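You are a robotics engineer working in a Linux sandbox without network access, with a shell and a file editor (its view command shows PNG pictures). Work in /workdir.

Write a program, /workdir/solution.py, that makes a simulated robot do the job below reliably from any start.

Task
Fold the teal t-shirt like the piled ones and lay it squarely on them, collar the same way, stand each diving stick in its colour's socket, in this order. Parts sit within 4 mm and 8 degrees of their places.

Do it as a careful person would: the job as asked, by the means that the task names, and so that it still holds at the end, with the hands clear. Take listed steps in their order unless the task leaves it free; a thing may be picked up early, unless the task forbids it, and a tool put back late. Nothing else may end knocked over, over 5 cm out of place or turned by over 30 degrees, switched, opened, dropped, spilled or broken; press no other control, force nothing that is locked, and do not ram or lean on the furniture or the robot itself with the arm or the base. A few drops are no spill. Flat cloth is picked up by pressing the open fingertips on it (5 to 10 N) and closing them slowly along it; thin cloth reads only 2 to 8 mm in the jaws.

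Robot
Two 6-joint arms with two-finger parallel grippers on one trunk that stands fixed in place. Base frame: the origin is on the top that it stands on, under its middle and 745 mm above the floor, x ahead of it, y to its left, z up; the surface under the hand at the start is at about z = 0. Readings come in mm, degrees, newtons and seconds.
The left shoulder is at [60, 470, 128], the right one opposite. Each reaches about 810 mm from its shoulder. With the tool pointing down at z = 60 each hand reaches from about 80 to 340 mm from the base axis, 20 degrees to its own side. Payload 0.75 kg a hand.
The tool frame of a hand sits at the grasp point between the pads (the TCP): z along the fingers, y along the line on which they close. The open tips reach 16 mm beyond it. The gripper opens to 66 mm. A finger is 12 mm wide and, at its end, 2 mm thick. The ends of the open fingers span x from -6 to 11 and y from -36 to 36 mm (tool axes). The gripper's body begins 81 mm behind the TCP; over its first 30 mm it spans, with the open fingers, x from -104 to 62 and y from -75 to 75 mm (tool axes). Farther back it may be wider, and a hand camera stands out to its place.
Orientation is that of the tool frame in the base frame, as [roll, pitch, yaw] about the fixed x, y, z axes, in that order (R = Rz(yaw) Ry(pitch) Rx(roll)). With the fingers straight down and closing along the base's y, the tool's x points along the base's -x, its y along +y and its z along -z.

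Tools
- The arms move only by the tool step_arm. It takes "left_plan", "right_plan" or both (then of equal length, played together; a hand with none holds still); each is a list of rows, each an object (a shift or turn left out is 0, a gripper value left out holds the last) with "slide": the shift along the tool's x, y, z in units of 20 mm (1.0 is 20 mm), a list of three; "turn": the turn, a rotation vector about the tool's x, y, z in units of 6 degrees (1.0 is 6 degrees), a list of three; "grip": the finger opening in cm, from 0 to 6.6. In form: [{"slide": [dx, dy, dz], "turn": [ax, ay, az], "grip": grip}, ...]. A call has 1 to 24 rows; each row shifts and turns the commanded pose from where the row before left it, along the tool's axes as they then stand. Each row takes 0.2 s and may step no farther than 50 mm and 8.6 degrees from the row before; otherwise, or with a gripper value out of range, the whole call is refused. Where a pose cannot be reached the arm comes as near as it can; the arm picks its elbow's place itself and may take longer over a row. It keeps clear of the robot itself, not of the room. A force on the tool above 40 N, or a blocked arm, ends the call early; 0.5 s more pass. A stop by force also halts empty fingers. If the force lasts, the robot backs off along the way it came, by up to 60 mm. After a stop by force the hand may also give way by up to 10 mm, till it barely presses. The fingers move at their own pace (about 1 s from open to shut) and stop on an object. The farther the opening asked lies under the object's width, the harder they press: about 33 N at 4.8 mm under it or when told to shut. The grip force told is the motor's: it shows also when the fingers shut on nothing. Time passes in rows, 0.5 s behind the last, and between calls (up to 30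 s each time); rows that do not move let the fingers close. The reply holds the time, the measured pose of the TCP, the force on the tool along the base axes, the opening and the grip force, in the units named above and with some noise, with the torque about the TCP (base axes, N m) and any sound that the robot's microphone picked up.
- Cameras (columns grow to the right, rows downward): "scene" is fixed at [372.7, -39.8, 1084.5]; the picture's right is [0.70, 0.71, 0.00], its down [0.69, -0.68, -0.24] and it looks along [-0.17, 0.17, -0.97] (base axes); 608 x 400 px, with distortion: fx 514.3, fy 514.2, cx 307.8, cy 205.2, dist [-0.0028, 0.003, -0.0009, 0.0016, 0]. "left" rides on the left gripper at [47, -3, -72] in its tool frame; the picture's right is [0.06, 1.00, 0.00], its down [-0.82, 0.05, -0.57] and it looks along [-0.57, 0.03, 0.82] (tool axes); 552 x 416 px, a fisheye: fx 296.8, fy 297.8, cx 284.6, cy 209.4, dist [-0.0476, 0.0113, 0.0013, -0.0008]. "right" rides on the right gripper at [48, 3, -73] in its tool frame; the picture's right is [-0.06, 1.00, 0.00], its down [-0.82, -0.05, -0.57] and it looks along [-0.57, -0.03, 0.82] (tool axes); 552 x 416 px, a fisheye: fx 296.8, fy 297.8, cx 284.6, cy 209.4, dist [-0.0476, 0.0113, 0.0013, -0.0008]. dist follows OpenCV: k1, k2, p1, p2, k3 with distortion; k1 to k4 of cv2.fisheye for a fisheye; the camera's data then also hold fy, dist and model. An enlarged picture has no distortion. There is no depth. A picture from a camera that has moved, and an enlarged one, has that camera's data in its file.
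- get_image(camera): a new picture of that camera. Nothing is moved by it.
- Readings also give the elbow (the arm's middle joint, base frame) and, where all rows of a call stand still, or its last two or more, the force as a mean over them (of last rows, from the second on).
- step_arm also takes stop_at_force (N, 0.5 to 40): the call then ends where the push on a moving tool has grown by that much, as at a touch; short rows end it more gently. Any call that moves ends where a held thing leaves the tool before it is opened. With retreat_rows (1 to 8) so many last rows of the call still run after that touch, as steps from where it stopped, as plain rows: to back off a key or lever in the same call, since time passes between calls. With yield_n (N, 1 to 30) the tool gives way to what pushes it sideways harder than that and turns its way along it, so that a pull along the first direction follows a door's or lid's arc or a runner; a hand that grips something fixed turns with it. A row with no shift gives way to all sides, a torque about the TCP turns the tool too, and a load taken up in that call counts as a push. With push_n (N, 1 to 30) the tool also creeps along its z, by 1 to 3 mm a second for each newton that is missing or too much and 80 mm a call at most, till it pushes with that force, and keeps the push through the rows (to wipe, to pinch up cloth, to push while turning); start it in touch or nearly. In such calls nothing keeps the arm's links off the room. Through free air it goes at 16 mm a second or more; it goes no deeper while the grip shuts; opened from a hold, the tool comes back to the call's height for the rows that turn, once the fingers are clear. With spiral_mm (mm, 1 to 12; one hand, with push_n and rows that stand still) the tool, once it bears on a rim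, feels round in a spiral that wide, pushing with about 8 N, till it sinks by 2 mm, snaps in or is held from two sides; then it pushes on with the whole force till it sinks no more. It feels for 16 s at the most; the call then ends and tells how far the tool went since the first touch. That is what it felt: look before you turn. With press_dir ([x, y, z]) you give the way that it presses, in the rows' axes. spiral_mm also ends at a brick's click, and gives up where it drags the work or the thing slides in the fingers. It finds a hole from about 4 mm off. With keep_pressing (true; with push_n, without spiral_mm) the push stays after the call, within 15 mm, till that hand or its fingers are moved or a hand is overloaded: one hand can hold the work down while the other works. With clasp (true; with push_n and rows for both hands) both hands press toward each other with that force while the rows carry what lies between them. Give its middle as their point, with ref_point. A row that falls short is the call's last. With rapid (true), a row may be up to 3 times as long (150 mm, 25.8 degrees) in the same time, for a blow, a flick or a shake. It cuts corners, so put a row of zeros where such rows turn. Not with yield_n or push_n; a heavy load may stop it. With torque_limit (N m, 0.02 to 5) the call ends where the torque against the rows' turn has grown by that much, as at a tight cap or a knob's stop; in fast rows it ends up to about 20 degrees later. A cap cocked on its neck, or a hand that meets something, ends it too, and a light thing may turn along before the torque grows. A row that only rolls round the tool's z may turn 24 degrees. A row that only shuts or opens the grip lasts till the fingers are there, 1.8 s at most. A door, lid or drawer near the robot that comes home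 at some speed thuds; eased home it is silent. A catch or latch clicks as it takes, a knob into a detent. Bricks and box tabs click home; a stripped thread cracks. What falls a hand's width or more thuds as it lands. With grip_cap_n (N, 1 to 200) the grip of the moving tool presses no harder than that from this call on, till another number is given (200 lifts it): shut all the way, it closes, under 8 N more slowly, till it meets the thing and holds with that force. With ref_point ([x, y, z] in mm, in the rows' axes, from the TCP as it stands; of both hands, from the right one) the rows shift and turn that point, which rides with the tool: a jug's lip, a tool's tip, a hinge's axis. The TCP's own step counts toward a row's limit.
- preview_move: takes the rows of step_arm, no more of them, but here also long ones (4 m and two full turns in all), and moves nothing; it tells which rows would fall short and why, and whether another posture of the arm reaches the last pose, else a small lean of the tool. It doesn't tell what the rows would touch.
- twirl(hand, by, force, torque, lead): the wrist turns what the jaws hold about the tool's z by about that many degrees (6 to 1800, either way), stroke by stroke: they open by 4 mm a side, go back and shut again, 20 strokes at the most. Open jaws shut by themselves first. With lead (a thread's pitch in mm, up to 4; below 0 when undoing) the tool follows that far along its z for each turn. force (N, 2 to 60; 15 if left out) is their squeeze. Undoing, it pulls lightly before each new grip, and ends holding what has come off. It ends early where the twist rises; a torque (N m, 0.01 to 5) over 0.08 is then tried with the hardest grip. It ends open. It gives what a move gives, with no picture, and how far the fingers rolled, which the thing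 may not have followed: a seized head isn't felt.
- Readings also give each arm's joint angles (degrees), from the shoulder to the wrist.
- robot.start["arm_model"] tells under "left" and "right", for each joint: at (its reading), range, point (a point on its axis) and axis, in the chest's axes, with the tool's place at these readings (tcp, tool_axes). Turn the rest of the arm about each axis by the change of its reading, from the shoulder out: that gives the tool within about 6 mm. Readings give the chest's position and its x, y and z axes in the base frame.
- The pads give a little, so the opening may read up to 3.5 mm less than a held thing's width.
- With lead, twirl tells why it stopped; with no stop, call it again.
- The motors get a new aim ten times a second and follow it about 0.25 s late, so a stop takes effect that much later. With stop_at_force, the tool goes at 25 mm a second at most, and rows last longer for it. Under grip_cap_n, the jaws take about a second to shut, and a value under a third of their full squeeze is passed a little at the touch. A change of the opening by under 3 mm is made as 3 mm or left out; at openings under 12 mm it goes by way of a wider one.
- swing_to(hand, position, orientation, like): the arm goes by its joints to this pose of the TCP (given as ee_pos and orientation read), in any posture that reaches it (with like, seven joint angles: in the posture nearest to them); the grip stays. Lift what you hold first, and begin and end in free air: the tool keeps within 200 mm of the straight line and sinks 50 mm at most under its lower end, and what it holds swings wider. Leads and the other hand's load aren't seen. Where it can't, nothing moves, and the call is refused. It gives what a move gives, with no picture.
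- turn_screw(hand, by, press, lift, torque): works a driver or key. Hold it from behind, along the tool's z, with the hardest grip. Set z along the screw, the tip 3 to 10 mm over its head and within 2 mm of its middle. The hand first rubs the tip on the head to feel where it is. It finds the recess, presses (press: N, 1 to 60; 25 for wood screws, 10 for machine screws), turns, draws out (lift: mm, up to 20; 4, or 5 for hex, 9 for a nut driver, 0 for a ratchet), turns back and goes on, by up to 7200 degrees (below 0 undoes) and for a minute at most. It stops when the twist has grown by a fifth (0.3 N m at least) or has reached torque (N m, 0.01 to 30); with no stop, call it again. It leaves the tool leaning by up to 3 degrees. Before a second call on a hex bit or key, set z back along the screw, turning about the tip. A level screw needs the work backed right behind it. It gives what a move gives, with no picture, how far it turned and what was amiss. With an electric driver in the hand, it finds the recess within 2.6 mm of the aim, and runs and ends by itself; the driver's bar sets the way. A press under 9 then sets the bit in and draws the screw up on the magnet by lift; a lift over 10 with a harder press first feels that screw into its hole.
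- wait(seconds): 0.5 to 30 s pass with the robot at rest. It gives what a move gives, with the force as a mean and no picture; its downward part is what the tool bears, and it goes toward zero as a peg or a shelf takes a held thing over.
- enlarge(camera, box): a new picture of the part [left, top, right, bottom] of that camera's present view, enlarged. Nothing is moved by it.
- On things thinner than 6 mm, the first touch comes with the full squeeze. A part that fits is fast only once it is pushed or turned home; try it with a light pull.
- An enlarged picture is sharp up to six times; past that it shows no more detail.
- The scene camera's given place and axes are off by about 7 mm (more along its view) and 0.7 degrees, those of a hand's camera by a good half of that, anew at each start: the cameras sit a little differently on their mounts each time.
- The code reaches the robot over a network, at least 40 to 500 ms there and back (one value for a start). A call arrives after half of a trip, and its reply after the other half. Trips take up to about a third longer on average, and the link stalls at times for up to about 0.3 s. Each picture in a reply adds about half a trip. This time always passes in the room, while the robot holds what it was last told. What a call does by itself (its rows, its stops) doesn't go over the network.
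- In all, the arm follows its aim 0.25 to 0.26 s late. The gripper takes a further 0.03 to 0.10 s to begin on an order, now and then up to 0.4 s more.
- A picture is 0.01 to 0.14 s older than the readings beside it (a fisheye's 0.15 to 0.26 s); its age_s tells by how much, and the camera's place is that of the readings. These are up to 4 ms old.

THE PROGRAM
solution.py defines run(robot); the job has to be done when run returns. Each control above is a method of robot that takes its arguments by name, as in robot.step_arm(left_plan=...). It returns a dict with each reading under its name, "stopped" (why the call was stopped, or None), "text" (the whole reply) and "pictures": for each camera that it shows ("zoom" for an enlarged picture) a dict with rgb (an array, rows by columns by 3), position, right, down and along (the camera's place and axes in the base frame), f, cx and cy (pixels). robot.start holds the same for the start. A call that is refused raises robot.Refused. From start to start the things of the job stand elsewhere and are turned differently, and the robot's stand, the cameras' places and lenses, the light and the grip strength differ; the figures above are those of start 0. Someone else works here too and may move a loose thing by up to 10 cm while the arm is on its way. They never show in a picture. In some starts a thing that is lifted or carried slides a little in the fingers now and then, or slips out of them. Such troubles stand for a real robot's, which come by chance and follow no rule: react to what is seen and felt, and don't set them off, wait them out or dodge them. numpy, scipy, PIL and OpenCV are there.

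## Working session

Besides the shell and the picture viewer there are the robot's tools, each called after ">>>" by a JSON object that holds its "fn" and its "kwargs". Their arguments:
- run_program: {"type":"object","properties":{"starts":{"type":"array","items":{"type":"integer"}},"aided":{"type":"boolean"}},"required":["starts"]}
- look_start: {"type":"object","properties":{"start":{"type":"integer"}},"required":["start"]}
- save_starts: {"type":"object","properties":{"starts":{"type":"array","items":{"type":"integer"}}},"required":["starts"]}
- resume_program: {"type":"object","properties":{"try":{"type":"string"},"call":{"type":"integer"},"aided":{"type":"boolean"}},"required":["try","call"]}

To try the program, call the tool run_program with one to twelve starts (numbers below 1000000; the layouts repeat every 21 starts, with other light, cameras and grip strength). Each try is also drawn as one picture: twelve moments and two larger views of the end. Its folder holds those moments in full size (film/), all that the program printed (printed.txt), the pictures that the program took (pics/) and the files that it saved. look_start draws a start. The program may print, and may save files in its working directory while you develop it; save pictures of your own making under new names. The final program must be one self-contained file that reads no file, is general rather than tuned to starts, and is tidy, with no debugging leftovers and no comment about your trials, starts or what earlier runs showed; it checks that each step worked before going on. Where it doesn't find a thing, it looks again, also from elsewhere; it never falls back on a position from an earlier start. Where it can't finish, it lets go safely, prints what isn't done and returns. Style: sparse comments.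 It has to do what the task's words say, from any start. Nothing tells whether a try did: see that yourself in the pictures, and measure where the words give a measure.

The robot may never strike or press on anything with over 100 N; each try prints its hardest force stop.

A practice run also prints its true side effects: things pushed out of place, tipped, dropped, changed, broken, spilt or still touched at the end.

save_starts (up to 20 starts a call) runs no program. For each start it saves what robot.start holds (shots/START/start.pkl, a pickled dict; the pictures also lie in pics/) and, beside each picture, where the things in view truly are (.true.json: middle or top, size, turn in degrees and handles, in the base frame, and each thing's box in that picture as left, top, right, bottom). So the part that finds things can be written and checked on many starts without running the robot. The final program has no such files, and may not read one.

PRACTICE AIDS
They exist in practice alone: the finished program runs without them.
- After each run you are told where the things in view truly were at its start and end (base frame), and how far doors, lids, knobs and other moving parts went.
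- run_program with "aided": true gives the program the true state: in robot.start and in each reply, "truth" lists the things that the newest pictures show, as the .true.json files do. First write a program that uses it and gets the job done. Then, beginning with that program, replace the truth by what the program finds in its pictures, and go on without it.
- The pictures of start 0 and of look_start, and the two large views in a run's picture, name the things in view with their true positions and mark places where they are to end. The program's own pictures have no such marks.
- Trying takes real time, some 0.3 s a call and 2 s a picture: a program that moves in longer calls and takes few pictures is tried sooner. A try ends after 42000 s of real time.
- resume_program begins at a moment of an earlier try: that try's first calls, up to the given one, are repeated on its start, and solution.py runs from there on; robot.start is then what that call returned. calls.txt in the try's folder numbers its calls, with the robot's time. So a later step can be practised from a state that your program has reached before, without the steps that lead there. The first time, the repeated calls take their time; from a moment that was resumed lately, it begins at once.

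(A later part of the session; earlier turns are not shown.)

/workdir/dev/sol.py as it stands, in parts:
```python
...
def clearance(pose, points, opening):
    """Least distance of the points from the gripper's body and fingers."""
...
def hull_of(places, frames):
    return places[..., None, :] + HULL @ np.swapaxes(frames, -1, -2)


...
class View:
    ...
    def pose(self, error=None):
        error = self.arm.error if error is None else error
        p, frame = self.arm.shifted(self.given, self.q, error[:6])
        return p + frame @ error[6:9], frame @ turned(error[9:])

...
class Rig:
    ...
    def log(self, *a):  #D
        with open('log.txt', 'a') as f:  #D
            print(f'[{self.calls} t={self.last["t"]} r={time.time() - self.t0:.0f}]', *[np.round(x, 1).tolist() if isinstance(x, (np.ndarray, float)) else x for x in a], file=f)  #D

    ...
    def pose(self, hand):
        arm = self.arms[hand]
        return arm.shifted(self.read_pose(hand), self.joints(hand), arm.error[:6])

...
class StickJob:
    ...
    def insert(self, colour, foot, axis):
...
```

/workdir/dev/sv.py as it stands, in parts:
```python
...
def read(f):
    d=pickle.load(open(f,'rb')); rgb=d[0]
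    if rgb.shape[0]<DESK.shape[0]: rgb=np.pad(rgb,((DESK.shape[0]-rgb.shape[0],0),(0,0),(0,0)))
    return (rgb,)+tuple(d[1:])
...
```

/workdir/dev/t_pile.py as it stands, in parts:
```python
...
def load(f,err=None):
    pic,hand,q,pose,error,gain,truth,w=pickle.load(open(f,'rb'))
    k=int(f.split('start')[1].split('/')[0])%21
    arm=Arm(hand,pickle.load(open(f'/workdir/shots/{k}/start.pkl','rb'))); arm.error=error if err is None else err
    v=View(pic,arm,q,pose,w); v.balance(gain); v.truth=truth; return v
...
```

```bash
cd /workdir/dev; sed -n 1,398p src/a_core.py
```

```text
"""Fold the teal t-shirt onto the pile, then stand the diving sticks in their sockets.

Lengths are in mm, angles in degrees, places in the robot's base frame.
"""
import itertools

import cv2
import numpy as np
from scipy.ndimage import map_coordinates
from scipy.optimize import least_squares
from scipy.spatial.distance import cdist
from scipy.spatial.transform import Rotation
import os, pickle, time  #D


class Trouble(Exception):
    """A step that could not be carried out."""


# ---------------------------------------------------------------- geometry

def vec(*v):
    return np.array(v[0] if len(v) == 1 else v, float)


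UP = vec(0, 0, 1)
TOOL = vec([[0, 0, 1], [0, 1, 0], [-1, 0, 0]])
TIP = 16.0
norm = np.linalg.norm


def unit(v):
    return vec(v) / (norm(v) + 1e-12)


def at(p, z):
    return vec(p[0], p[1], z)


def heading(v):
    return np.degrees(np.arctan2(v[1], v[0]))


def bearing(angle):
    return vec(np.cos(np.radians(angle)), np.sin(np.radians(angle)))


def left_of(v):
    return vec(-v[1], v[0])


def wrap(angle, period=360):
    return (angle + period / 2) % period - period / 2


def spin(axis, angle):
    c, s = np.cos(np.radians(angle)), np.sin(np.radians(angle))
    if axis == "x":
        return np.array([[1, 0, 0], [0, c, -s], [0, s, c]])
    if axis == "y":
        return np.array([[c, 0, s], [0, 1, 0], [-s, 0, c]])
    return np.array([[c, -s, 0], [s, c, 0], [0, 0, 1]])


def turned(rotvec):
    return cv2.Rodrigues(np.radians(rotvec))[0]


def turn_between(a, b):
    """Rotation vector from frame a to frame b, in the axes of a."""
    return np.degrees(cv2.Rodrigues(a.T @ b)[0].ravel())


def aim(azimuth, dip, roll=0.0):
    """Tool frame pointing to an azimuth and below level; at roll 0 the camera is underneath."""
    return spin("z", azimuth) @ spin("y", dip) @ spin("x", roll) @ TOOL


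def blend(a, b, t):
    return a[0] + (b[0] - a[0]) * t, a[1] @ turned(turn_between(a[1], b[1]) * t)


def along_path(poses, t):
    i = min(int(t * (len(poses) - 1)), len(poses) - 2)
    return blend(poses[i], poses[i + 1], t * (len(poses) - 1) - i)


def by_tips(tips, frame):
    return vec(tips) - frame[:, 2] * TIP, frame


def tips_of(pose):
    return pose[0] + pose[1][:, 2] * TIP


class Frame:
    """A place and a direction on the table; s runs along the direction and w to its left."""

    def __init__(self, origin, angle):
        self.origin, self.angle = vec(origin[:2]), float(angle)
        self.axes = vec(bearing(angle), bearing(angle + 90))

    def place(self, s, w):
        return self.origin + vec(s, w) @ self.axes

    def places(self, points):
        return self.origin + vec(points) @ self.axes

    def local(self, points):
        return (vec(points)[..., :2] - self.origin) @ self.axes.T


# ---------------------------------------------------------------- arms

def clearance(pose, points, opening):
    """Least distance of the points from the gripper's body and fingers."""
    x, y, z = ((points - pose[0]) @ pose[1]).T
    y, back = np.abs(y), np.clip(-z + TIP, 0, 97) / 97
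    body = np.maximum.reduce([-104 - x, x - 62, y - 75, z + 81, -260 - z])
    camera = np.maximum.reduce([np.abs(x - 47) - 18, y - 20, np.abs(z + 76) - 16])
    fingers = np.maximum.reduce([np.abs(x - 2) - 9 - 16 * back, y - opening / 2 - 3 - 40 * back,
                                 opening / 2 - 8 - y, z - TIP, -81 - z])
    return min(body.min(), camera.min(), fingers.min() + 8)


HULL = vec([(x, y, z) for z in (-81, -125) for x in (-104, -50, 5, 62) for y in (-75, -38, 0, 38, 75)
            if x in (-104, 62) or abs(y) == 75]
           + [(x * i + 2, y * j, z) for x, y, z in ((10, 32, -20), (15, 50, -55), (50, 50, -200))
              for i in (1, -1) for j in (1, -1)] + [(65, 20, -64), (65, -20, -64)])


def hull_of(places, frames):
    return places[..., None, :] + HULL @ np.swapaxes(frames, -1, -2)


class Arm:
    """Kinematics of one arm. `error` holds its joint offsets and its camera's mounting error."""

    UPPER, FORE, HAND, BEND = 305.9, 300.0, 199.7, 11.3
    LOW = vec(-172, -101, 6, -172, -101, -172)
    HIGH = vec(172, 67, 174, 172, 122, 172)
    LEEWAY = sorted(itertools.product(range(-60, 61, 4), range(-80, 81, 10)), key=lambda o: abs(o[0]) + abs(o[1]))

    def __init__(self, name, start):
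        self.name = name
        self.shoulder = vec(start["chest position"]) + start["arm_model"][name]["point"][1]
        self.mirror = np.diag([1.0, -1.0 if name == "left" else 1.0, 1.0])
        self.error = np.zeros(12)

    def forward(self, q):
        base, lean = spin("z", q[0]), np.radians(q[1] + self.BEND)
        fore = base @ spin("y", q[1] + q[2] - 90)
        frame = fore @ spin("x", q[3]) @ spin("y", q[4]) @ spin("x", q[5]) @ TOOL
        p = base @ vec(np.sin(lean), 0, np.cos(lean)) * self.UPPER
        p += fore[:, 0] * self.FORE + frame[:, 2] * self.HAND
        return self.shoulder + self.mirror @ p, self.mirror @ frame @ self.mirror

    def solve(self, places, frames):
        """Joint angles of stacked poses with the wrist bent either way, and which of these are in range."""
        frames = self.mirror @ frames @ self.mirror
        x, y, z = ((places - self.shoulder) @ self.mirror - frames[..., 2] * self.HAND).T
        r, waist = np.hypot(x, y), np.arctan2(y, x)
        d = np.hypot(r, z)
        lean = np.arctan2(r, z) - np.arccos(np.clip(
            (self.UPPER ** 2 + d * d - self.FORE ** 2) / (2 * self.UPPER * d), -1, 1))
        rise = np.arctan2(z - self.UPPER * np.cos(lean), r - self.UPPER * np.sin(lean))
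        cw, sw, cr, sr = np.cos(waist), np.sin(waist), np.cos(rise), np.sin(rise)
        fore = vec([[cw * cr, sw * cr, sr], [-sw, cw, 0 * r], [-cw * sr, -sw * sr, cr]]).transpose(2, 0, 1)
        m = (fore @ frames @ TOOL.T).transpose(1, 2, 0)
        lean -= np.radians(self.BEND)
        q = np.degrees([[waist, lean, np.pi / 2 - lean - rise, np.arctan2(s * m[1, 0], -s * m[2, 0]),
                         s * np.arccos(np.clip(m[0, 0], -1, 1)), np.arctan2(s * m[0, 1], s * m[0, 2])]
                        for s in (1, -1)]).transpose(0, 2, 1)
        return q, ((q >= self.LOW) & (q <= self.HIGH)).all(2) & (110 < d) & (d < self.UPPER + self.FORE - 9) & (r > 60)

    def inverse(self, pose, near=np.zeros(6)):
        q, ok = self.solve(pose[0][None], pose[1][None])
        return min(q[ok], key=lambda q: np.abs(q - near)[3:] @ [2, 1, 1], default=None)

    def shifted(self, pose, q, offsets):
        """A pose that rides on the tool at joint angles q, once these are changed by offsets."""
        (p0, f0), (p1, f1) = self.forward(q), self.forward(q + offsets)
        return p1 + f1 @ f0.T @ (pose[0] - p0), f1 @ f0.T @ pose[1]

    def toward(self, p):
        return heading(vec(p[:2]) - self.shoulder[:2])

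    def distance(self, p):
        return norm(vec(p[:2]) - self.shoulder[:2])

    def comfortable(self, places, frames):
        """Joint angles of stacked poses, and which of them leave some room at every joint."""
        q, ok = self.solve(places, frames)
        plain = np.abs(q[..., 3]).argmin(0), np.arange(len(places))
        q, ok = q[plain], ok[plain]
        _, _, elbow, roll, bend, twist = np.abs(q).T
        return q, ok & (elbow < 166) & (bend < 118) & (twist < 160) & ((bend > 18) | (roll < 8))

    def room(self, places, frames):
        """How far the hand and the forearm keep from the mast, and the hand from the arm's own foot."""
        hull = hull_of(places, frames)
        mast = norm(hull[..., :2], axis=-1) - np.where(hull[..., 2] < 130, 48, 22)
        foot = norm(hull[..., :2] - self.shoulder[:2], axis=-1) - np.where(hull[..., 2] < 200, 62, 0)
        tips, body = ((places + frames[..., 2] * z - at(self.shoulder, 0))[..., None, :] for z in (TIP, -100))
        spare = np.minimum(norm(body[..., :2], axis=-1) - 170 - np.minimum(norm((tips - body)[..., :2], axis=-1) / 2, 27),
                           norm(tips[..., :2], axis=-1) - 145)
        low = 8 + 2 * spare + 3 * np.maximum(body[..., 2] - 155, 0)
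        wrist = (places - frames[..., 2] * self.HAND - self.shoulder)[..., None, :2]
        forearm = norm(self.shoulder[:2] + wrist * np.linspace(0.6, 1, 11)[:, None], axis=-1) - 60
        return np.concatenate([mast, foot, low, forearm], -1).min(-1)

    def easy(self, pose, room=40):
        q, ok = self.comfortable(pose[0][None], pose[1][None])
        return ok[0] and q[0, 0] < 88 and self.room(*pose) > room

    def reaches(self, pose):
        out = at(bearing(self.toward(pose[0])), 0)
        return self.inverse((pose[0] - out * 10, pose[1])) is not None and self.room(pose[0] + out * 10, pose[1]) > 0

    def nearest(self, pose, near):
        """The pose itself or, out of reach, one that leans and shifts as little as it must; and its joints."""
        out = at(bearing(self.toward(pose[0])), 0)
        for lean, shift in self.LEEWAY:
            option = pose[0] + out * shift, turned(np.cross(UP, out) * lean) @ pose[1]
            q = self.inverse(option, near)
            if q is not None:
                return option, q
        raise Trouble(f"the {self.name} hand cannot reach {pose[0].round()}")

    def route(self, q, start, end):
        """Poses from start to end: straight where the joints and the mast allow it, else in a bow or by the joints."""
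        steps = np.linspace(0, 1, int(4 + norm(end[0] - start[0]) / 20 + norm(turn_between(start[1], end[1])) / 5))[1:]
        places, frames = (vec(part) for part in zip(*(blend(start, end, t) for t in steps)))
        needed = min(30, self.room(*start) - 4, self.room(*end) - 4)
        for bow in (0, 50, 100, 150):
            bowed = places + np.outer(np.sin(steps * np.pi), (bow, 0, 0))
            if self.room(bowed, frames).min() < needed:
                continue
            now = q
            for i, (options, ok) in enumerate(zip(*(np.swapaxes(a, 0, 1) for a in self.solve(bowed, frames)))):
                step = min(options[ok], key=lambda o: np.abs(o - now).max(), default=None)
                if step is not None and (np.abs(step - now).max() < 30 or max(abs(now[4]), abs(step[4])) < 12):
                    now = step
                elif i > 1:
                    break
            else:
                return list(zip(bowed, frames)), now
        goal = self.nearest(end, q)[1]
        return [self.forward(q + (goal - q) * t) for t in np.linspace(0, 1, 31)[1:]], goal


# ---------------------------------------------------------------- pictures

WOOD = vec(155, 125, 90)
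COLOURS = {  # hue range, least saturation
    "pink": (315, 352, 0.33), "red": (354, 373, 0.55), "yellow": (38, 62, 0.60),
    "green": (85, 145, 0.33), "blue": (215, 245, 0.35), "purple": (255, 300, 0.35),
    "teal": (160, 208, 0.27),
}
FINGER = vec([3, 30, 19], [12, 30, 19], [12, 38, 19], [18, 80, -45], [-20, 85, -81], [-20, 33, -65], [-8, 30, 0])


class Grid:
    """A top view's raster: rows run along x, columns along y."""

    def __init__(self, low, high, step):
        self.low, self.step = vec(low[:2]), step
        self.xy = np.stack(np.meshgrid(np.arange(low[0], high[0], step), np.arange(low[1], high[1], step),
                                       indexing="ij"), -1)
        self.shape = self.xy.shape[:2]

    def places(self, pixels):
        return self.low + vec(pixels).reshape(-1, 2)[:, ::-1] * self.step

    def pixels(self, places):
        return (((vec(places)[..., :2] - self.low) / self.step)[..., ::-1]).round().astype(np.int32)

    def fill(self, polygon):
        return cv2.fillPoly(np.zeros(self.shape, np.uint8), [self.pixels(polygon)], 1) > 0

    def disc(self, diameter):
        return cv2.getStructuringElement(cv2.MORPH_ELLIPSE, (int(diameter / self.step) | 1,) * 2)

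    def outlines(self, mask):
        found = cv2.findContours(mask.astype(np.uint8), cv2.RETR_EXTERNAL, cv2.CHAIN_APPROX_NONE)[0]
        return [self.places(c) for c in sorted(found, key=cv2.contourArea, reverse=True)]


class View:
    """A hand camera's picture, with the fingers masked out."""

    def __init__(self, picture, arm, q, tool, opening=66):
        self.picture, self.arm, self.q = picture, arm, q
        self.given = vec(picture["position"]), np.column_stack([picture[k] for k in ("right", "down", "along")])
        self.clear = np.zeros(picture["rgb"].shape[:2], np.uint8)
        cv2.circle(self.clear, (round(picture["cx"]), round(picture["cy"])), round(picture["f"]), 1, -1)
        self.clear[[0, -1]] = self.clear[:, [0, -1]] = 0
        edge = np.vstack([np.linspace(a, b, 8) for a, b in zip(FINGER, np.roll(FINGER, -1, 0))])
        edge[:, 1] -= (66 - opening) / 2
        for side in (1, -1):
            outline = self.pixels(tool[0] + (edge * [1, side, 1]) @ tool[1].T, self.given)
            cv2.fillPoly(self.clear, [outline.round().astype(np.int32)], 0)
        self.rgb = picture["rgb"].astype(np.float32)

    def pose(self, error=None):
        error = self.arm.error if error is None else error
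        p, frame = self.arm.shifted(self.given, self.q, error[:6])
        return p + frame @ error[6:9], frame @ turned(error[9:])

    def pixels(self, points, pose=None):
        p, frame = pose or self.pose()
        x, y, z = ((vec(points).reshape(-1, 3) - p) @ frame).T
        r = np.hypot(x, y) + 1e-9
        angle = np.minimum(np.arctan2(r, z), 1.7)
        scale = angle * np.polyval([*self.picture["dist"][3::-1], 1], angle ** 2) / r
        return np.column_stack([x * scale * self.picture["f"] + self.picture["cx"],
                                y * scale * self.picture["fy"] + self.picture["cy"]])

    def sample(self, points):
        """The colours seen at a raster of places, and which of them are in sight."""
        uv = self.pixels(points).astype(np.float32).reshape(*points.shape[:2], 2)
        return (cv2.remap(self.rgb, uv, None, cv2.INTER_LINEAR),
                cv2.remap(self.clear, uv, None, cv2.INTER_NEAREST) > 0)

    def top(self, grid, z):
        return self.sample(np.dstack([grid.xy, np.full(grid.shape, z)]))

    def balance(self, gain):
        """White-balance on the table's wood, or with the given gain where little of it shows."""
        rgb, seen = self.top(Grid((120, -700), (500, 600), 10), 0)
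        hue, saturation, value = cv2.cvtColor(rgb, cv2.COLOR_RGB2HSV).transpose(2, 0, 1)
        wood = seen & (np.abs(hue - 32) < 12) & (np.abs(saturation - 0.42) < 0.2) & (value > 20) & (value < 250)
        if wood.sum() > 300:
            gain = WOOD / np.median(rgb[wood], 0)
        self.rgb = (self.rgb * gain).astype(np.float32)
        return gain


def coloured(rgb, name, strictness=1.0):
    hue, saturation, value = cv2.cvtColor(rgb, cv2.COLOR_RGB2HSV).transpose(2, 0, 1)
    low, high, least = COLOURS[name]
    return ((hue - low) % 360 < high - low) & (saturation > least * strictness) & (value > 22)


def tidy(mask, grid, specks, gaps):
    mask = cv2.morphologyEx(mask.astype(np.uint8), cv2.MORPH_OPEN, grid.disc(specks))
    return cv2.morphologyEx(mask, cv2.MORPH_CLOSE, grid.disc(gaps)) > 0


def measure(outline):
    """Middle, long direction, length, width and area of an outline's convex hull."""
    hull = cv2.convexHull(outline.astype(np.float32))
    m = cv2.moments(hull)
    if m["m00"] < 1:
        return outline[0], vec(1, 0), 0.0, 0.0, 0.0
    along = bearing(heading((m["mu20"] - m["mu02"], 2 * m["mu11"])) / 2)
    return (vec(m["m10"], m["m01"]) / m["m00"], along, np.ptp(outline @ along),
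            np.ptp(outline @ left_of(along)), m["m00"])


# ---------------------------------------------------------------- robot

class Rig:
    """Moves the hands and takes pictures. Poses are true ones, corrected by the arms' calibration."""

    def __init__(self, robot):
        self.robot, self.last = robot, robot.start
        self.arms = {name: Arm(name, robot.start) for name in ("left", "right")}
        self.gain = {name: np.ones(3) for name in self.arms}
        self.calls, self.t0, self.truth = 0, time.time(), {t['name']: t for t in robot.start.get('truth', [])}  #D

    def log(self, *a):  #D
        with open('log.txt', 'a') as f:  #D
            print(f'[{self.calls} t={self.last["t"]} r={time.time() - self.t0:.0f}]', *[np.round(x, 1).tolist() if isinstance(x, (np.ndarray, float)) else x for x in a], file=f)  #D

    def state(self, tag, hands=('left', 'right')):  #D
        self.log(tag, *[f"{h[0]}:{tips_of(self.pose(h)).round().astype(int).tolist()} F{self.force(h).round().astype(int).tolist()} w{self.width(h)} g{self.last[h + '_grasp_force']}" for h in hands], (self.last['stopped'] or '')[:200])  #D

    def joints(self, hand):
        return np.delete(vec(self.last[hand + "_joint angles"]), 2)

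    def read_pose(self, hand):
        roll, pitch, yaw = self.last[hand + "_orientation"]
        return vec(self.last[hand + "_ee_pos"]), spin("z", yaw) @ spin("y", pitch) @ spin("x", roll)

    def pose(self, hand):
        arm = self.arms[hand]
        return arm.shifted(self.read_pose(hand), self.joints(hand), arm.error[:6])

    def tips(self, hand):
        return tips_of(self.pose(hand))

    def width(self, hand):
        return self.last[hand + "_width"]

    def force(self, hand):
        return vec(self.last[hand + "_contact_force"])
```

```bash
cd /workdir/dev; cat > res.py <<'EOF'
import sys, glob, pickle, re, ast, numpy as np
np.set_printoptions(precision=0, suppress=True, linewidth=200)
for d in sorted(glob.glob(f'/workdir/runs/{sys.argv[1]}_start*')):
    L = open(d + '/log.txt').read().splitlines()
    for i, l in enumerate(L):
        if 'RESULT' in l and 'TRUE' in L[i + 1]:
            m = re.findall(r"\{.*?\}", L[i + 1])
            if len(m) < 2: continue
            t, p = map(ast.literal_eval, m[:2])
            a = np.radians(p['turn'] - 90 if 'turn' in p else [v for k, v in p.items() if 'deg' in k or 'yaw' in k][0] - 90)
            R = np.array([[np.cos(a), np.sin(a)], [-np.sin(a), np.cos(a)]])
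            loc = lambda q: np.c_[(np.array(q).reshape(-1, 3)[:, :2] - p['centre'][:2]) @ R.T, np.array(q).reshape(-1, 3)[:, 2]].astype(int).tolist()
            print(d[-3:], 'collar', loc(t['neck'])[0], 'hem', *loc(t['own_corners'])[:2], 'corners', *[c[:2] for c in loc(t['corners'])], 'mid', loc(t['centre'])[0], 'top', t['top_z'], t['lies_open'])
EOF
python res.py 022; python - <<'EOF'
import pickle, numpy as np, sys
sys.path.insert(0,'/workdir/dev')
import sol
np.set_printoptions(precision=1, suppress=True, linewidth=200)
for run, ids in (('022_start169',(176,178)),('022_start168',(158,160)),('022_start168',(176,178)),('022_start182',(141,143))):
    hs=[]
    for i in ids:
        pic, hand, q, pose, err, *_ = pickle.load(open(f'/workdir/runs/{run}/v{i}.pkl','rb'))
        print(run, i, hand, 'q', q, 'p', pose[0], 'x', pose[1][:,0].round(2).tolist(), 'z', pose[1][:,2].round(2).tolist())
        hs.append(pose)
    print('  gap', sol.clearance(hs[0], sol.hull_of(*hs[1]), 50), sol.clearance(hs[1], sol.hull_of(*hs[0]), 50))
EOF
```

```text
168 collar [-104, 30, 43] hem [-27, -137, 2] [-41, 22, 47] corners [-27, -137] [103, -105] [124, 85] [-120, 69] mid [24, -1, 54] top 81.0 0.31
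171 collar [-100, 18, 43] hem [-62, -41, 45] [-63, 69, 47] corners [-113, 70] [-117, -31] [118, -70] [105, 78] mid [25, 4, 58] top 87.0 0.26
172 collar [-97, 9, 43] hem [-60, -63, 48] [-76, 61, 48] corners [-84, 97] [-90, -71] [123, -82] [110, 79] mid [24, 4, 55] top 82.0 0.29
173 collar [-83, -19, 43] hem [-34, -114, 2] [-60, 15, 55] corners [-111, 27] [-45, -131] [111, -99] [105, 98] mid [36, -5, 53] top 81.0 0.3
174 collar [-96, -8, 45] hem [-87, -59, 56] [-61, 106, 36] corners [-87, -90] [107, -95] [90, 107] [-69, 115] mid [20, 14, 52] top 84.0 0.32
175 collar [-120, -28, 38] hem [-54, -65, 44] [-20, 29, 48] corners [-127, 39] [-98, -104] [107, -80] [118, 60] mid [19, -10, 59] top 89.0 0.28
176 collar [-103, -3, 43] hem [-59, -41, 49] [-60, 55, 51] corners [-107, -60] [112, -94] [94, 88] [-88, 94] mid [22, 14, 57] top 92.0 0.28
179 collar [-103, 6, 43] hem [-50, -69, 53] [-58, 2, 49] corners [-107, 86] [-110, -49] [116, -82] [110, 77] mid [28, -6, 56] top 86.0 0.28
186 collar [-110, -76, 35] hem [-54, -100, 41] [-68, 94, 47] corners [-100, -110] [115, -104] [73, 94] [-65, 104] mid [10, -12, 54] top 87.0 0.31
188 collar [-86, 14, 44] hem [-83, -73, 48] [-77, 59, 50] corners [-75, 98] [-74, -103] [112, -94] [122, 74] mid [23, -3, 54] top 82.0 0.28
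022_start169 176 right q [ 40.6 -18.1 147.3 -60.4   8.9 172.8] p [ 335.3 -269.4  106.1] x [-0.32, 0.93, 0.2] z [0.63, 0.36, -0.68]
022_start169 178 left q [ 65.9  37.   62.3  -8.1  51.2 108.6] p [334.1 -89.8 111. ] x [-0.78, -0.63, 0.02] z [0.3, -0.41, -0.86]
  gap 82.50595649073696 67.04308358393675
022_start168 158 right q [ 43.7 -19.8 147.5  -3.6   8.4 -55.3] p [ 299.7 -242.9  102.6] x [0.32, -0.88, -0.35] z [0.51, 0.47, -0.72]
022_start168 160 left q [ 71.5  34.   69.7 -23.5  51.  151.9] p [308.4 -76.3 103.9] x [-0.38, -0.91, 0.15] z [0.43, -0.32, -0.84]
  gap 57.026012509141424 64.43449459334198
022_start168 176 right q [ 30.1 -12.7 134.9  30.2  34.7  55.6] p [ 319.  -253.5  103.3] x [-0.7, 0.69, 0.18] z [0.23, 0.47, -0.85]
022_start168 178 left q [ 71.8  35.5  67.3 -24.   52.8 153.2] p [308.6 -80.6 102.9] x [-0.36, -0.92, 0.14] z [0.44, -0.31, -0.84]
  gap 48.21882690773239 69.84986547413679
022_start182 141 right q [ 50.  -30.  151.2  39.2  44.2 101.5] p [ 137.  -241.    95.7] x [-0.19, 0.81, 0.55] z [-0.12, 0.54, -0.83]
022_start182 143 left q [ 75.5  26.7  87.4  31.6  35.4 -55.5] p [144.2 -97.4  90.2] x [0.29, 0.73, -0.62] z [-0.16, -0.6, -0.78]
  gap 67.84305358704512 58.77437286170863
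```

```bash
cd /workdir/dev; for s in 168 169 171 172 173 174 175 176 179 182 186 188; do echo "$s $(grep -A60 'sleeves \[' ../runs/022_start$s/log.txt | grep -E 'FOLD|  sides|  sleeves' | head -4 | sed -E 's/^\[[^]]*\] +//; s/ line / L/; s/free [0-9.]+ //; s/\.[0-9]//g; s/FOLD //; s/[(),]//g' | tr '\n' '|')"; done; cat src/c_sight.py
```

```text
168 sleeves [185 180]|1 at 271 142 L80 to -1|-1 at 287 -154 L-80 to -3|sides [86 -75 89 -75 89 -78 92 -80 95 -82 91 -80 82 -79 72 -76 60 -74] s 0 426|
169 sleeves [188 233]|1 at 289 161 L80 to -4|-1 at 263 -200 L-80 to 49|sides [81 -74 98 -76 108 -78 103 -79 98 -77 94 -74 87 -75 81 -73 74 -67] s -4 433|
171 sleeves [181 229]|1 at 265 131 L80 to 2|-1 at 263 -195 L-80 to 45|sides [75 -69 73 -67 76 -70 80 -71 80 -72 77 -70 71 -70 59 -74 47 -65] s -4 420|
172 sleeves [186 203]|1 at 279 156 L74 to -14|-1 at 280 -175 L-74 to 31|sides [75 -76 76 -81 77 -89 76 -92 78 -87 86 -82 86 -75 83 -68 75 -62] s -1 425|
173 sleeves [203 231]|1 at 269 182 L74 to -31|-1 at 271 -190 L-74 to 59|sides [76 -72 86 -69 93 -71 99 -73 99 -69 93 -70 84 -68 73 -63 70 -58] s -2 438|
174 sleeves [190 233]|1 at 257 139 L80 to -6|-1 at 261 -197 L-80 to 49|sides [62 -84 66 -91 68 -98 73 -100 81 -96 109 -89 108 -85 106 -78 93 -69] s -7 425|
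175 sleeves [182 182]|1 at 291 144 L80 to 2|-1 at 288 -146 L-80 to -1|sides [72 -72 77 -77 84 -85 87 -87 90 -92 92 -89 88 -84 77 -73 71 -62] s -7 428|
176 sleeves [209 229]|1 at 259 160 L74 to -37|-1 at 265 -198 L-80 to 45|sides [80 -49 82 -52 85 -60 87 -83 87 -84 87 -80 83 -76 77 -73 66 -65] s 10 434|
179 sleeves [230 233]|1 at 274 207 L84 to -38|-1 at 257 -170 L-84 to 41|sides [90 -54 94 -50 97 -49 98 -56 100 -63 101 -65 98 -62 91 -65 78 -59] s 5 433|
182 sleeves [199 226]|1 at 289 198 L80 to -25|-1 at 262 -191 L-74 to 54|sides [54 -51 55 -61 54 -71 87 -79 92 -84 89 -85 84 -85 74 -79 67 -66] s 2 426|
186 sleeves [170 233]|1 at 289 144 L74 to 1|-1 at 277 -189 L-74 to 61|sides [75 -71 80 -77 84 -78 89 -84 90 -77 88 -72 81 -67 86 -55 78 -44] s -8 431|
188 sleeves [229 201]|1 at 270 199 L80 to -45|-1 at 275 -163 L-80 to 17|sides [73 -70 78 -75 81 -76 82 -81 83 -90 84 -91 83 -88 78 -81 68 -74] s -8 425|


# ---------------------------------------------------------------- seeing the shirts

DESK = Grid((-100, -780), (660, 460), 2.0)
PILE_LENGTH, PILE_WIDTH, PILE_TOP = 229.0, 189.0, 42.0
NECKLINE = (0, 20, 35, 49, 60, 150), (0, 2, 8, 17, 8, -36)
NECK_DEPTH, NECK_POINT = 17.0, 49.0


def mosaic(views, grid, z):
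    """Top view pieced together from the steepest sight of each spot, and where there is one."""
    rgb, best = np.zeros((*grid.shape, 3), np.float32), np.full(grid.shape, 0.55)
    for view in views:
        part, seen = view.top(grid, z)
        eye = view.pose()[0]
        steep = seen * (eye[2] - z) / np.hypot(norm(grid.xy - eye[:2], axis=2), eye[2] - z)
        better = steep > best
        rgb[better], best[better] = part[better], steep[better]
    return rgb, best > 0.55


def even(outline, step=2.0):
    """A closed outline, smoothed, counter-clockwise and with evenly spaced points."""
    ring = sum(np.roll(outline, i, 0) for i in (-1, 0, 1)) / 3
    if cv2.contourArea(ring.astype(np.float32), oriented=True) < 0:
        ring = ring[::-1]
    ring = np.vstack([ring, ring[:1]])
    run = np.r_[0, np.cumsum(norm(np.diff(ring, axis=0), axis=1))]
    return np.column_stack([np.interp(np.arange(0, run[-1], step), run, ring[:, i]) for i in (0, 1)])


class Blob:
    """A thing's outline in a top view."""

    def __init__(self, outline, rgb, seen):
        self.rgb, self.seen, self.mask, self.outline = rgb, seen, DESK.fill(outline), even(outline)
        self.middle, self.area = DESK.xy[self.mask].mean(0), self.mask.sum() * DESK.step ** 2
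        inside = cv2.erode(seen.astype(np.uint8), DESK.disc(10)) > 0
        self.cut = outline[~inside[tuple(DESK.pixels(outline).T[::-1])]]
        inner, outer = (cv2.distanceTransform(m.astype(np.uint8), cv2.DIST_L2, 5) for m in (self.mask, ~self.mask))
        self.depths = (inner - outer) * DESK.step

    def depth(self, p):
        return self.depths[tuple(DESK.pixels(p)[::-1])]

    def farthest(self, way, among=None):
        points = self.outline if among is None else self.outline[among]
        reach = points @ way
        middle = np.median(points[reach > reach.max() - 4], 0)
        return points[np.argmin(norm(points - middle, axis=1))]

    def inset(self, p, depth):
        """The place nearest to p that lies that far inside the outline."""
        places = DESK.xy[self.depths >= min(depth, self.depths.max())]
        distances = norm(places - p, axis=1)
        return places[distances < distances.min() + 1].mean(0)

    def corners(self, bluntest=0.41, size=60):
        """Outline indices of the convex corners, with the share of a disc that each one fills."""
        disc = DESK.disc(size).astype(np.float32)
        cover = cv2.filter2D(self.mask.astype(np.float32), -1, disc / disc.sum())
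        share = cover[tuple(DESK.pixels(self.outline).T[::-1])]
        share = sum(np.roll(share, i) for i in range(-2, 3)) / 5 + np.linspace(0, 1e-4, len(share))
        least = np.min([np.roll(share, i) for i in range(-17, 18) if i], 0)
        return [(i, share[i]) for i in np.flatnonzero((share < least) & (share < bluntest))]

    def stretch(self, i, j):
        """The outline from index i on to index j."""
        return np.roll(self.outline, -i, 0)[:(j - i) % len(self.outline) + 1]


def survey(rig, hand, spots, select, z, others=()):
    """Pictures from above until the thing that select() picks is seen whole; None if it is nowhere."""
    views, spots, others, blob = [], list(spots), list(others), None
    for _ in range(10):
        views += [v for v in (look_at(rig, hand, at(spot, np.min(z)), 400) for spot in spots) if v is not None]
        blob = select(views, *mosaic(views, DESK, z))
        if blob is not None and len(blob.cut) > 2 and len(views) < 7:
            spots = [blob.cut[np.argmin(norm(blob.cut - blob.cut.mean(0), axis=1))] + [7 * len(views), 0]]
        elif blob is None and others:
            spots = [others.pop(0)]
        else:
            break
    if blob is not None:
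        blob.views, blob.height = views, z
        pickle.dump((np.clip(blob.rgb, 0, 255).astype(np.uint8), blob.outline, rig.truth.get('teal t-shirt'), np.min(z)), open(f's{rig.calls:03d}.pkl', 'wb'))  #D
        rig.log('survey', hand, len(views), 'area', round(blob.area), 'cut', len(blob.cut))  #D
    return blob


def pick_shirt(views, rgb, seen):
    mask = tidy(coloured(rgb, "teal") & seen, DESK, 6, 10)
    blobs = [Blob(o, rgb, seen) for o in DESK.outlines(mask)[:4] if len(o) > 100]
    dark = [b for b in blobs if np.median(rgb[b.mask].max(1)) < 190 and b.middle[0] < 580 and b.area > 2500]
    return dark[0] if dark else None


def revised(shirt, view, z):
    """The shirt's outline brought up to date with a close view of a part of it."""
    rgb, seen = view.top(DESK, z)
    eye, teal = view.pose()[0], coloured(rgb, "teal")
    seen &= (norm(DESK.xy - eye[:2], axis=2) < 2.2 * (eye[2] - z)) & (teal | (rgb.max(2) > 70))
    outlines = DESK.outlines(tidy(np.where(seen, teal, shirt.mask), DESK, 6, 10))
    return Blob(outlines[0], rgb, seen) if outlines else shirt


def find_peak(shirt):
    """The corner to lift a heap by: a sharp one that stands apart from the others, as the neck's points do."""
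    corners = [(shirt.outline[i], share) for i, share in shirt.corners()]

    def merit(corner):
        apart = min([norm(p - corner[0]) for p, _ in corners if p is not corner[0]] + [130])
        return apart / 1200 + norm(corner[0] - shirt.middle) / 1500 - corner[1]

    find_peak.merits = sorted(round(merit(c), 3) for c in corners)[::-1]  #D
    return max(corners, key=merit)[0] if corners else shirt.farthest(vec(1, -1))


def find_hem(shirt, lane, right_corner=None):
    """The hem's left and right corner: the ends of a long straight edge on the near side."""
    best, hem = np.inf, None
    for (i, first), (j, second) in itertools.permutations(shirt.corners(), 2):
        edge = shirt.stretch(i, j)
        chord = edge[-1] - edge[0]
        bend = np.abs((edge - edge[0]) @ left_of(unit(chord))).max()
        skew = abs(wrap(heading(chord) + 90 - lane.angle))
        expected = right_corner is None or norm(edge[-1] - right_corner) < 90
        if expected and 215 < norm(chord) < 335 and bend < 50 and skew < 60 and shirt.area > 60000:
            cost = (lane.local(edge[[0, -1]])[:, 0].mean() / 60 + (first + second) * 6 + bend / 30 + skew / 40
                    + abs(norm(chord) - 295) / 40)
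            if cost < best:
                best, hem = cost, (edge[0], edge[-1])
    return hem


def find_collar(shirt, span, limit, near=None, radius=0.0, turn=0.0):
    """Frame between the neck's two points, facing out of the shirt; None if the outline has no such shape.

    The neckline and the shoulders are matched as far as span to either side, anywhere or close to the frame near.
    """
    w = np.r_[2:62:4, 66:span:8]
    shape = np.tile(np.interp(w, *NECKLINE), 2) + 1j * np.r_[w, -w]
    ring = shirt.outline @ (1, 1j)
    outward = np.angle((np.roll(ring, -25) - np.roll(ring, 25)) / 1j, deg=True)
    i, twist, out = np.mgrid[:len(ring), -12:13:2, -3:4:3].reshape(3, -1)
    angles = outward[i] + twist
    ways = np.exp(1j * np.radians(angles))
    middles = ring[i] + ways * out
    allowed = np.ones(len(i), bool) if near is None else (
        (abs(middles + ways * NECK_DEPTH - complex(*near.origin)) < radius) & (abs(wrap(angles - near.angle)) < turn))
    points = (middles[allowed, None] + ways[allowed, None] * shape - complex(*DESK.low)) / DESK.step
    costs = np.minimum(np.abs(map_coordinates(shirt.depths, [points.real, points.imag], order=1, cval=8)), 8).mean(1)
    find_collar.best = costs.min(initial=np.inf)  #D
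    if costs.min(initial=np.inf) > limit:
        return None
    best = np.flatnonzero(allowed)[costs.argmin()]
    origin = middles[best] + ways[best] * NECK_DEPTH
    return Frame((origin.real, origin.imag), angles[best])


def sun_print(rgb, seen):
    return tidy(coloured(rgb, "yellow") & seen, DESK, 30, 1)


def face_up(shirt):
    return (coloured(shirt.rgb, "yellow") & (shirt.depths > 12)).sum() * DESK.step ** 2 > 1500


def pick_pile(views, rgb, seen):
    """The pale blob round a yellow print."""
    _, saturation, value = cv2.cvtColor(rgb, cv2.COLOR_RGB2HSV).transpose(2, 0, 1)
    for sun in DESK.outlines(sun_print(rgb, seen))[:3]:
        middle, _, length, width, _ = measure(sun)
        radius = norm(DESK.xy - middle, axis=2)
        about = seen & (radius > 55) & (radius < 110) & ~coloured(rgb, "teal")
        if not 45 < width < length + 1 < 100 or about.sum() < 3000:
            continue
        white, wood = np.percentile(saturation[about], 25), np.median(saturation[seen & (radius > 150)])
        pale = seen & (saturation < (white + wood) / 2) & (value > 0.55 * np.median(value[about]))
        mask = tidy(tidy((pale & (radius < 215)) | (radius < 46), DESK, 4, 16), DESK, 30, 1)
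        for outline in DESK.outlines(mask):
            if white < wood - 0.1 and DESK.fill(outline)[radius < 3].all():
                blob = Blob(outline, rgb, seen)
                blob.print = middle
                return blob
    return None


def squared(outline, angle):
    """Frame at the middle of the near edge of the rectangle that fits an outline, and its length and width."""
    def sides(a):
        s, w = Frame((0, 0), a).local(outline).T
        return np.percentile(s, [6, 90]), np.percentile(w, [10, 90]), s, w

    def misfit(a):
        (near, far), (right, left), s, w = sides(a)
        return np.minimum(np.abs([s - near, s - far, w - right, w - left]).min(0), 8).mean()

    angle = min(angle + np.arange(-30, 30, 0.5), key=misfit)
    (near, far), (right, left), _, _ = sides(angle)
    return Frame(Frame((0, 0), angle).place(near, (right + left) / 2), angle), far - near, left - right


def find_pile(rig, spot=vec(220, 80)):
    """The pile's frame: it starts in the middle of the collar edge and runs toward the fold."""
    for _ in range(4):
        blob = survey(rig, "left", [spot], pick_pile, PILE_TOP - 10, [(220, -60), (200, 220), (350, 80), (250, -220)])
        if blob is None:
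            break
        frame, length, width = squared(blob.outline, heading(blob.print - blob.middle))
        rig.log('pile', frame.place(length / 2, 0), frame.angle, length, width, rig.truth.get('folded white t-shirt'))  #D
        if norm(blob.middle - spot) < 70 and abs(length - PILE_LENGTH) < 40 and abs(width - PILE_WIDTH) < 30:
            return Frame(frame.place(length + 5 - PILE_LENGTH, 0), frame.angle)
        spot = blob.middle + (0, 0 if norm(blob.middle - spot) > 30 else 45)
    raise Trouble("the pile was not found")


def table_edge(views):
    """How far ahead the table ends."""
    strip = Grid((420, -620), (660, -20), 2.0)
    rgb, seen = mosaic(views, strip, 0)
    steps = norm(rgb[4:] - rgb[:-4], axis=2) * (seen[4:] & seen[:-4])
    strength = np.minimum(steps, 60).sum(1) / np.maximum((seen[4:] & seen[:-4]).sum(1), 40)
    return strip.xy[np.argmax(strength) + 2, 0, 0] if strength.max() > 22 else 600.0
```

```bash
cd /workdir/dev; for r in 016 018 021; do for d in ../runs/${r}_start*; do echo -n "${d##*/}:$(head -1 $d/log.txt | grep -oE "'first': [0-9]+" | cut -d' ' -f2) "; done; echo; done; cat seq.py
```

```text
016_start105: 016_start108: 016_start109: 016_start110: 016_start112: 016_start115: 016_start116: 016_start117: 016_start118: 016_start119: 016_start122: 016_start125: 
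018_start126:30 018_start127:0 018_start128:30 018_start129:0 018_start131:30 018_start132:30 018_start134:0 018_start135:30 018_start136:30 018_start138:0 018_start142:30 018_start144:0 
021_start147:35 021_start148:35 021_start149:35 021_start151:35 021_start152:35 021_start154:35 021_start156:35 021_start157:35 021_start158:35 021_start159:35 021_start160:35 021_start164:35 
"""seq.py OUT RUN W N from_tag starts.. : per start one row with the N shirt surveys from the one just before the first from_tag on"""
import sys,re; sys.path.insert(0,'/workdir/dev')
from sv import *
out,run,W,N,tag=sys.argv[1:6]; ims=[]; R=int(os.environ.get('R',290))
for k in sys.argv[6:]:
    d=f'/workdir/runs/{run}_start{k}'; L=open(d+'/log.txt').read().split('\n'); fs=[]; on=False
    for i,l in enumerate(L):
        if '] survey' in l and '] pile' not in L[i+1]:
            f=f'{d}/s{int(l[1:].split()[0]):03d}.pkl'; fs=fs+[f] if on else [f]
        if re.search(tag,l): on=True
    fs=fs[:int(N)] if on else []
    ims+=[draw(f,R=R) for f in fs]+[np.zeros((2*R,2*R,3),np.uint8)]*(int(N)-len(fs))
cv2.imwrite(out,tile(ims,int(N),int(W)))
```

```bash
cd /workdir/dev; for d in ../runs/016_start*; do echo "${d##*/} $(grep -E 'FOLD' $d/log.txt | head -4 | sed -E 's/^\[[^]]*\] +//; s/\.[0-9]//g; s/FOLD //' | tr '\n' '|')"; done
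```

```text
016_start105 1 at 40 142 line 67 free 61|-1 at 85 -147 line -74 free 60|1 at 269 189 line 83 free 93|-1 at 264 -183 line -83 free 87|
016_start108 
016_start109 1 at 81 148 line 69 free 65|-1 at 101 -139 line -70 free 55|1 at 274 179 line 83 free 83|-1 at 307 -149 line -83 free 53|
016_start110 1 at 86 150 line 72 free 64|-1 at 108 -141 line -67 free 60|1 at 276 179 line 83 free 83|-1 at 274 -147 line -83 free 51|
016_start112 1 at 4 133 line 56 free 64|-1 at 50 -150 line -77 free 60|1 at 291 171 line 83 free 75|-1 at 280 -216 line -83 free 120|
016_start115 1 at 66 92 line 72 free 8|-1 at 6 -143 line -61 free 68|1 at 327 114 line 83 free 18|-1 at 275 -206 line -83 free 110|
016_start116 
016_start117 
016_start118 1 at 82 142 line 70 free 59|-1 at 77 -149 line -77 free 59|1 at 303 172 line 83 free 76|-1 at 275 -174 line -83 free 78|
016_start119 1 at 66 140 line 73 free 54|-1 at 69 -143 line -74 free 55|1 at 311 180 line 83 free 84|-1 at 305 -176 line -83 free 80|
016_start122 1 at 140 144 line 69 free 61|-1 at 16 -145 line -66 free 66|1 at 292 138 line 83 free 42|-1 at 277 -195 line -83 free 99|
016_start125 1 at 26 137 line 55 free 69|-1 at 119 -154 line -80 free 60|1 at 274 179 line 83 free 83|-1 at 275 -167 line -83 free 71|
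```

```bash
cd /workdir/dev; R=250 python seq.py /tmp/s5.png 016 380 5 '  body' 109 110 122 125
```

```text
(no output)
```

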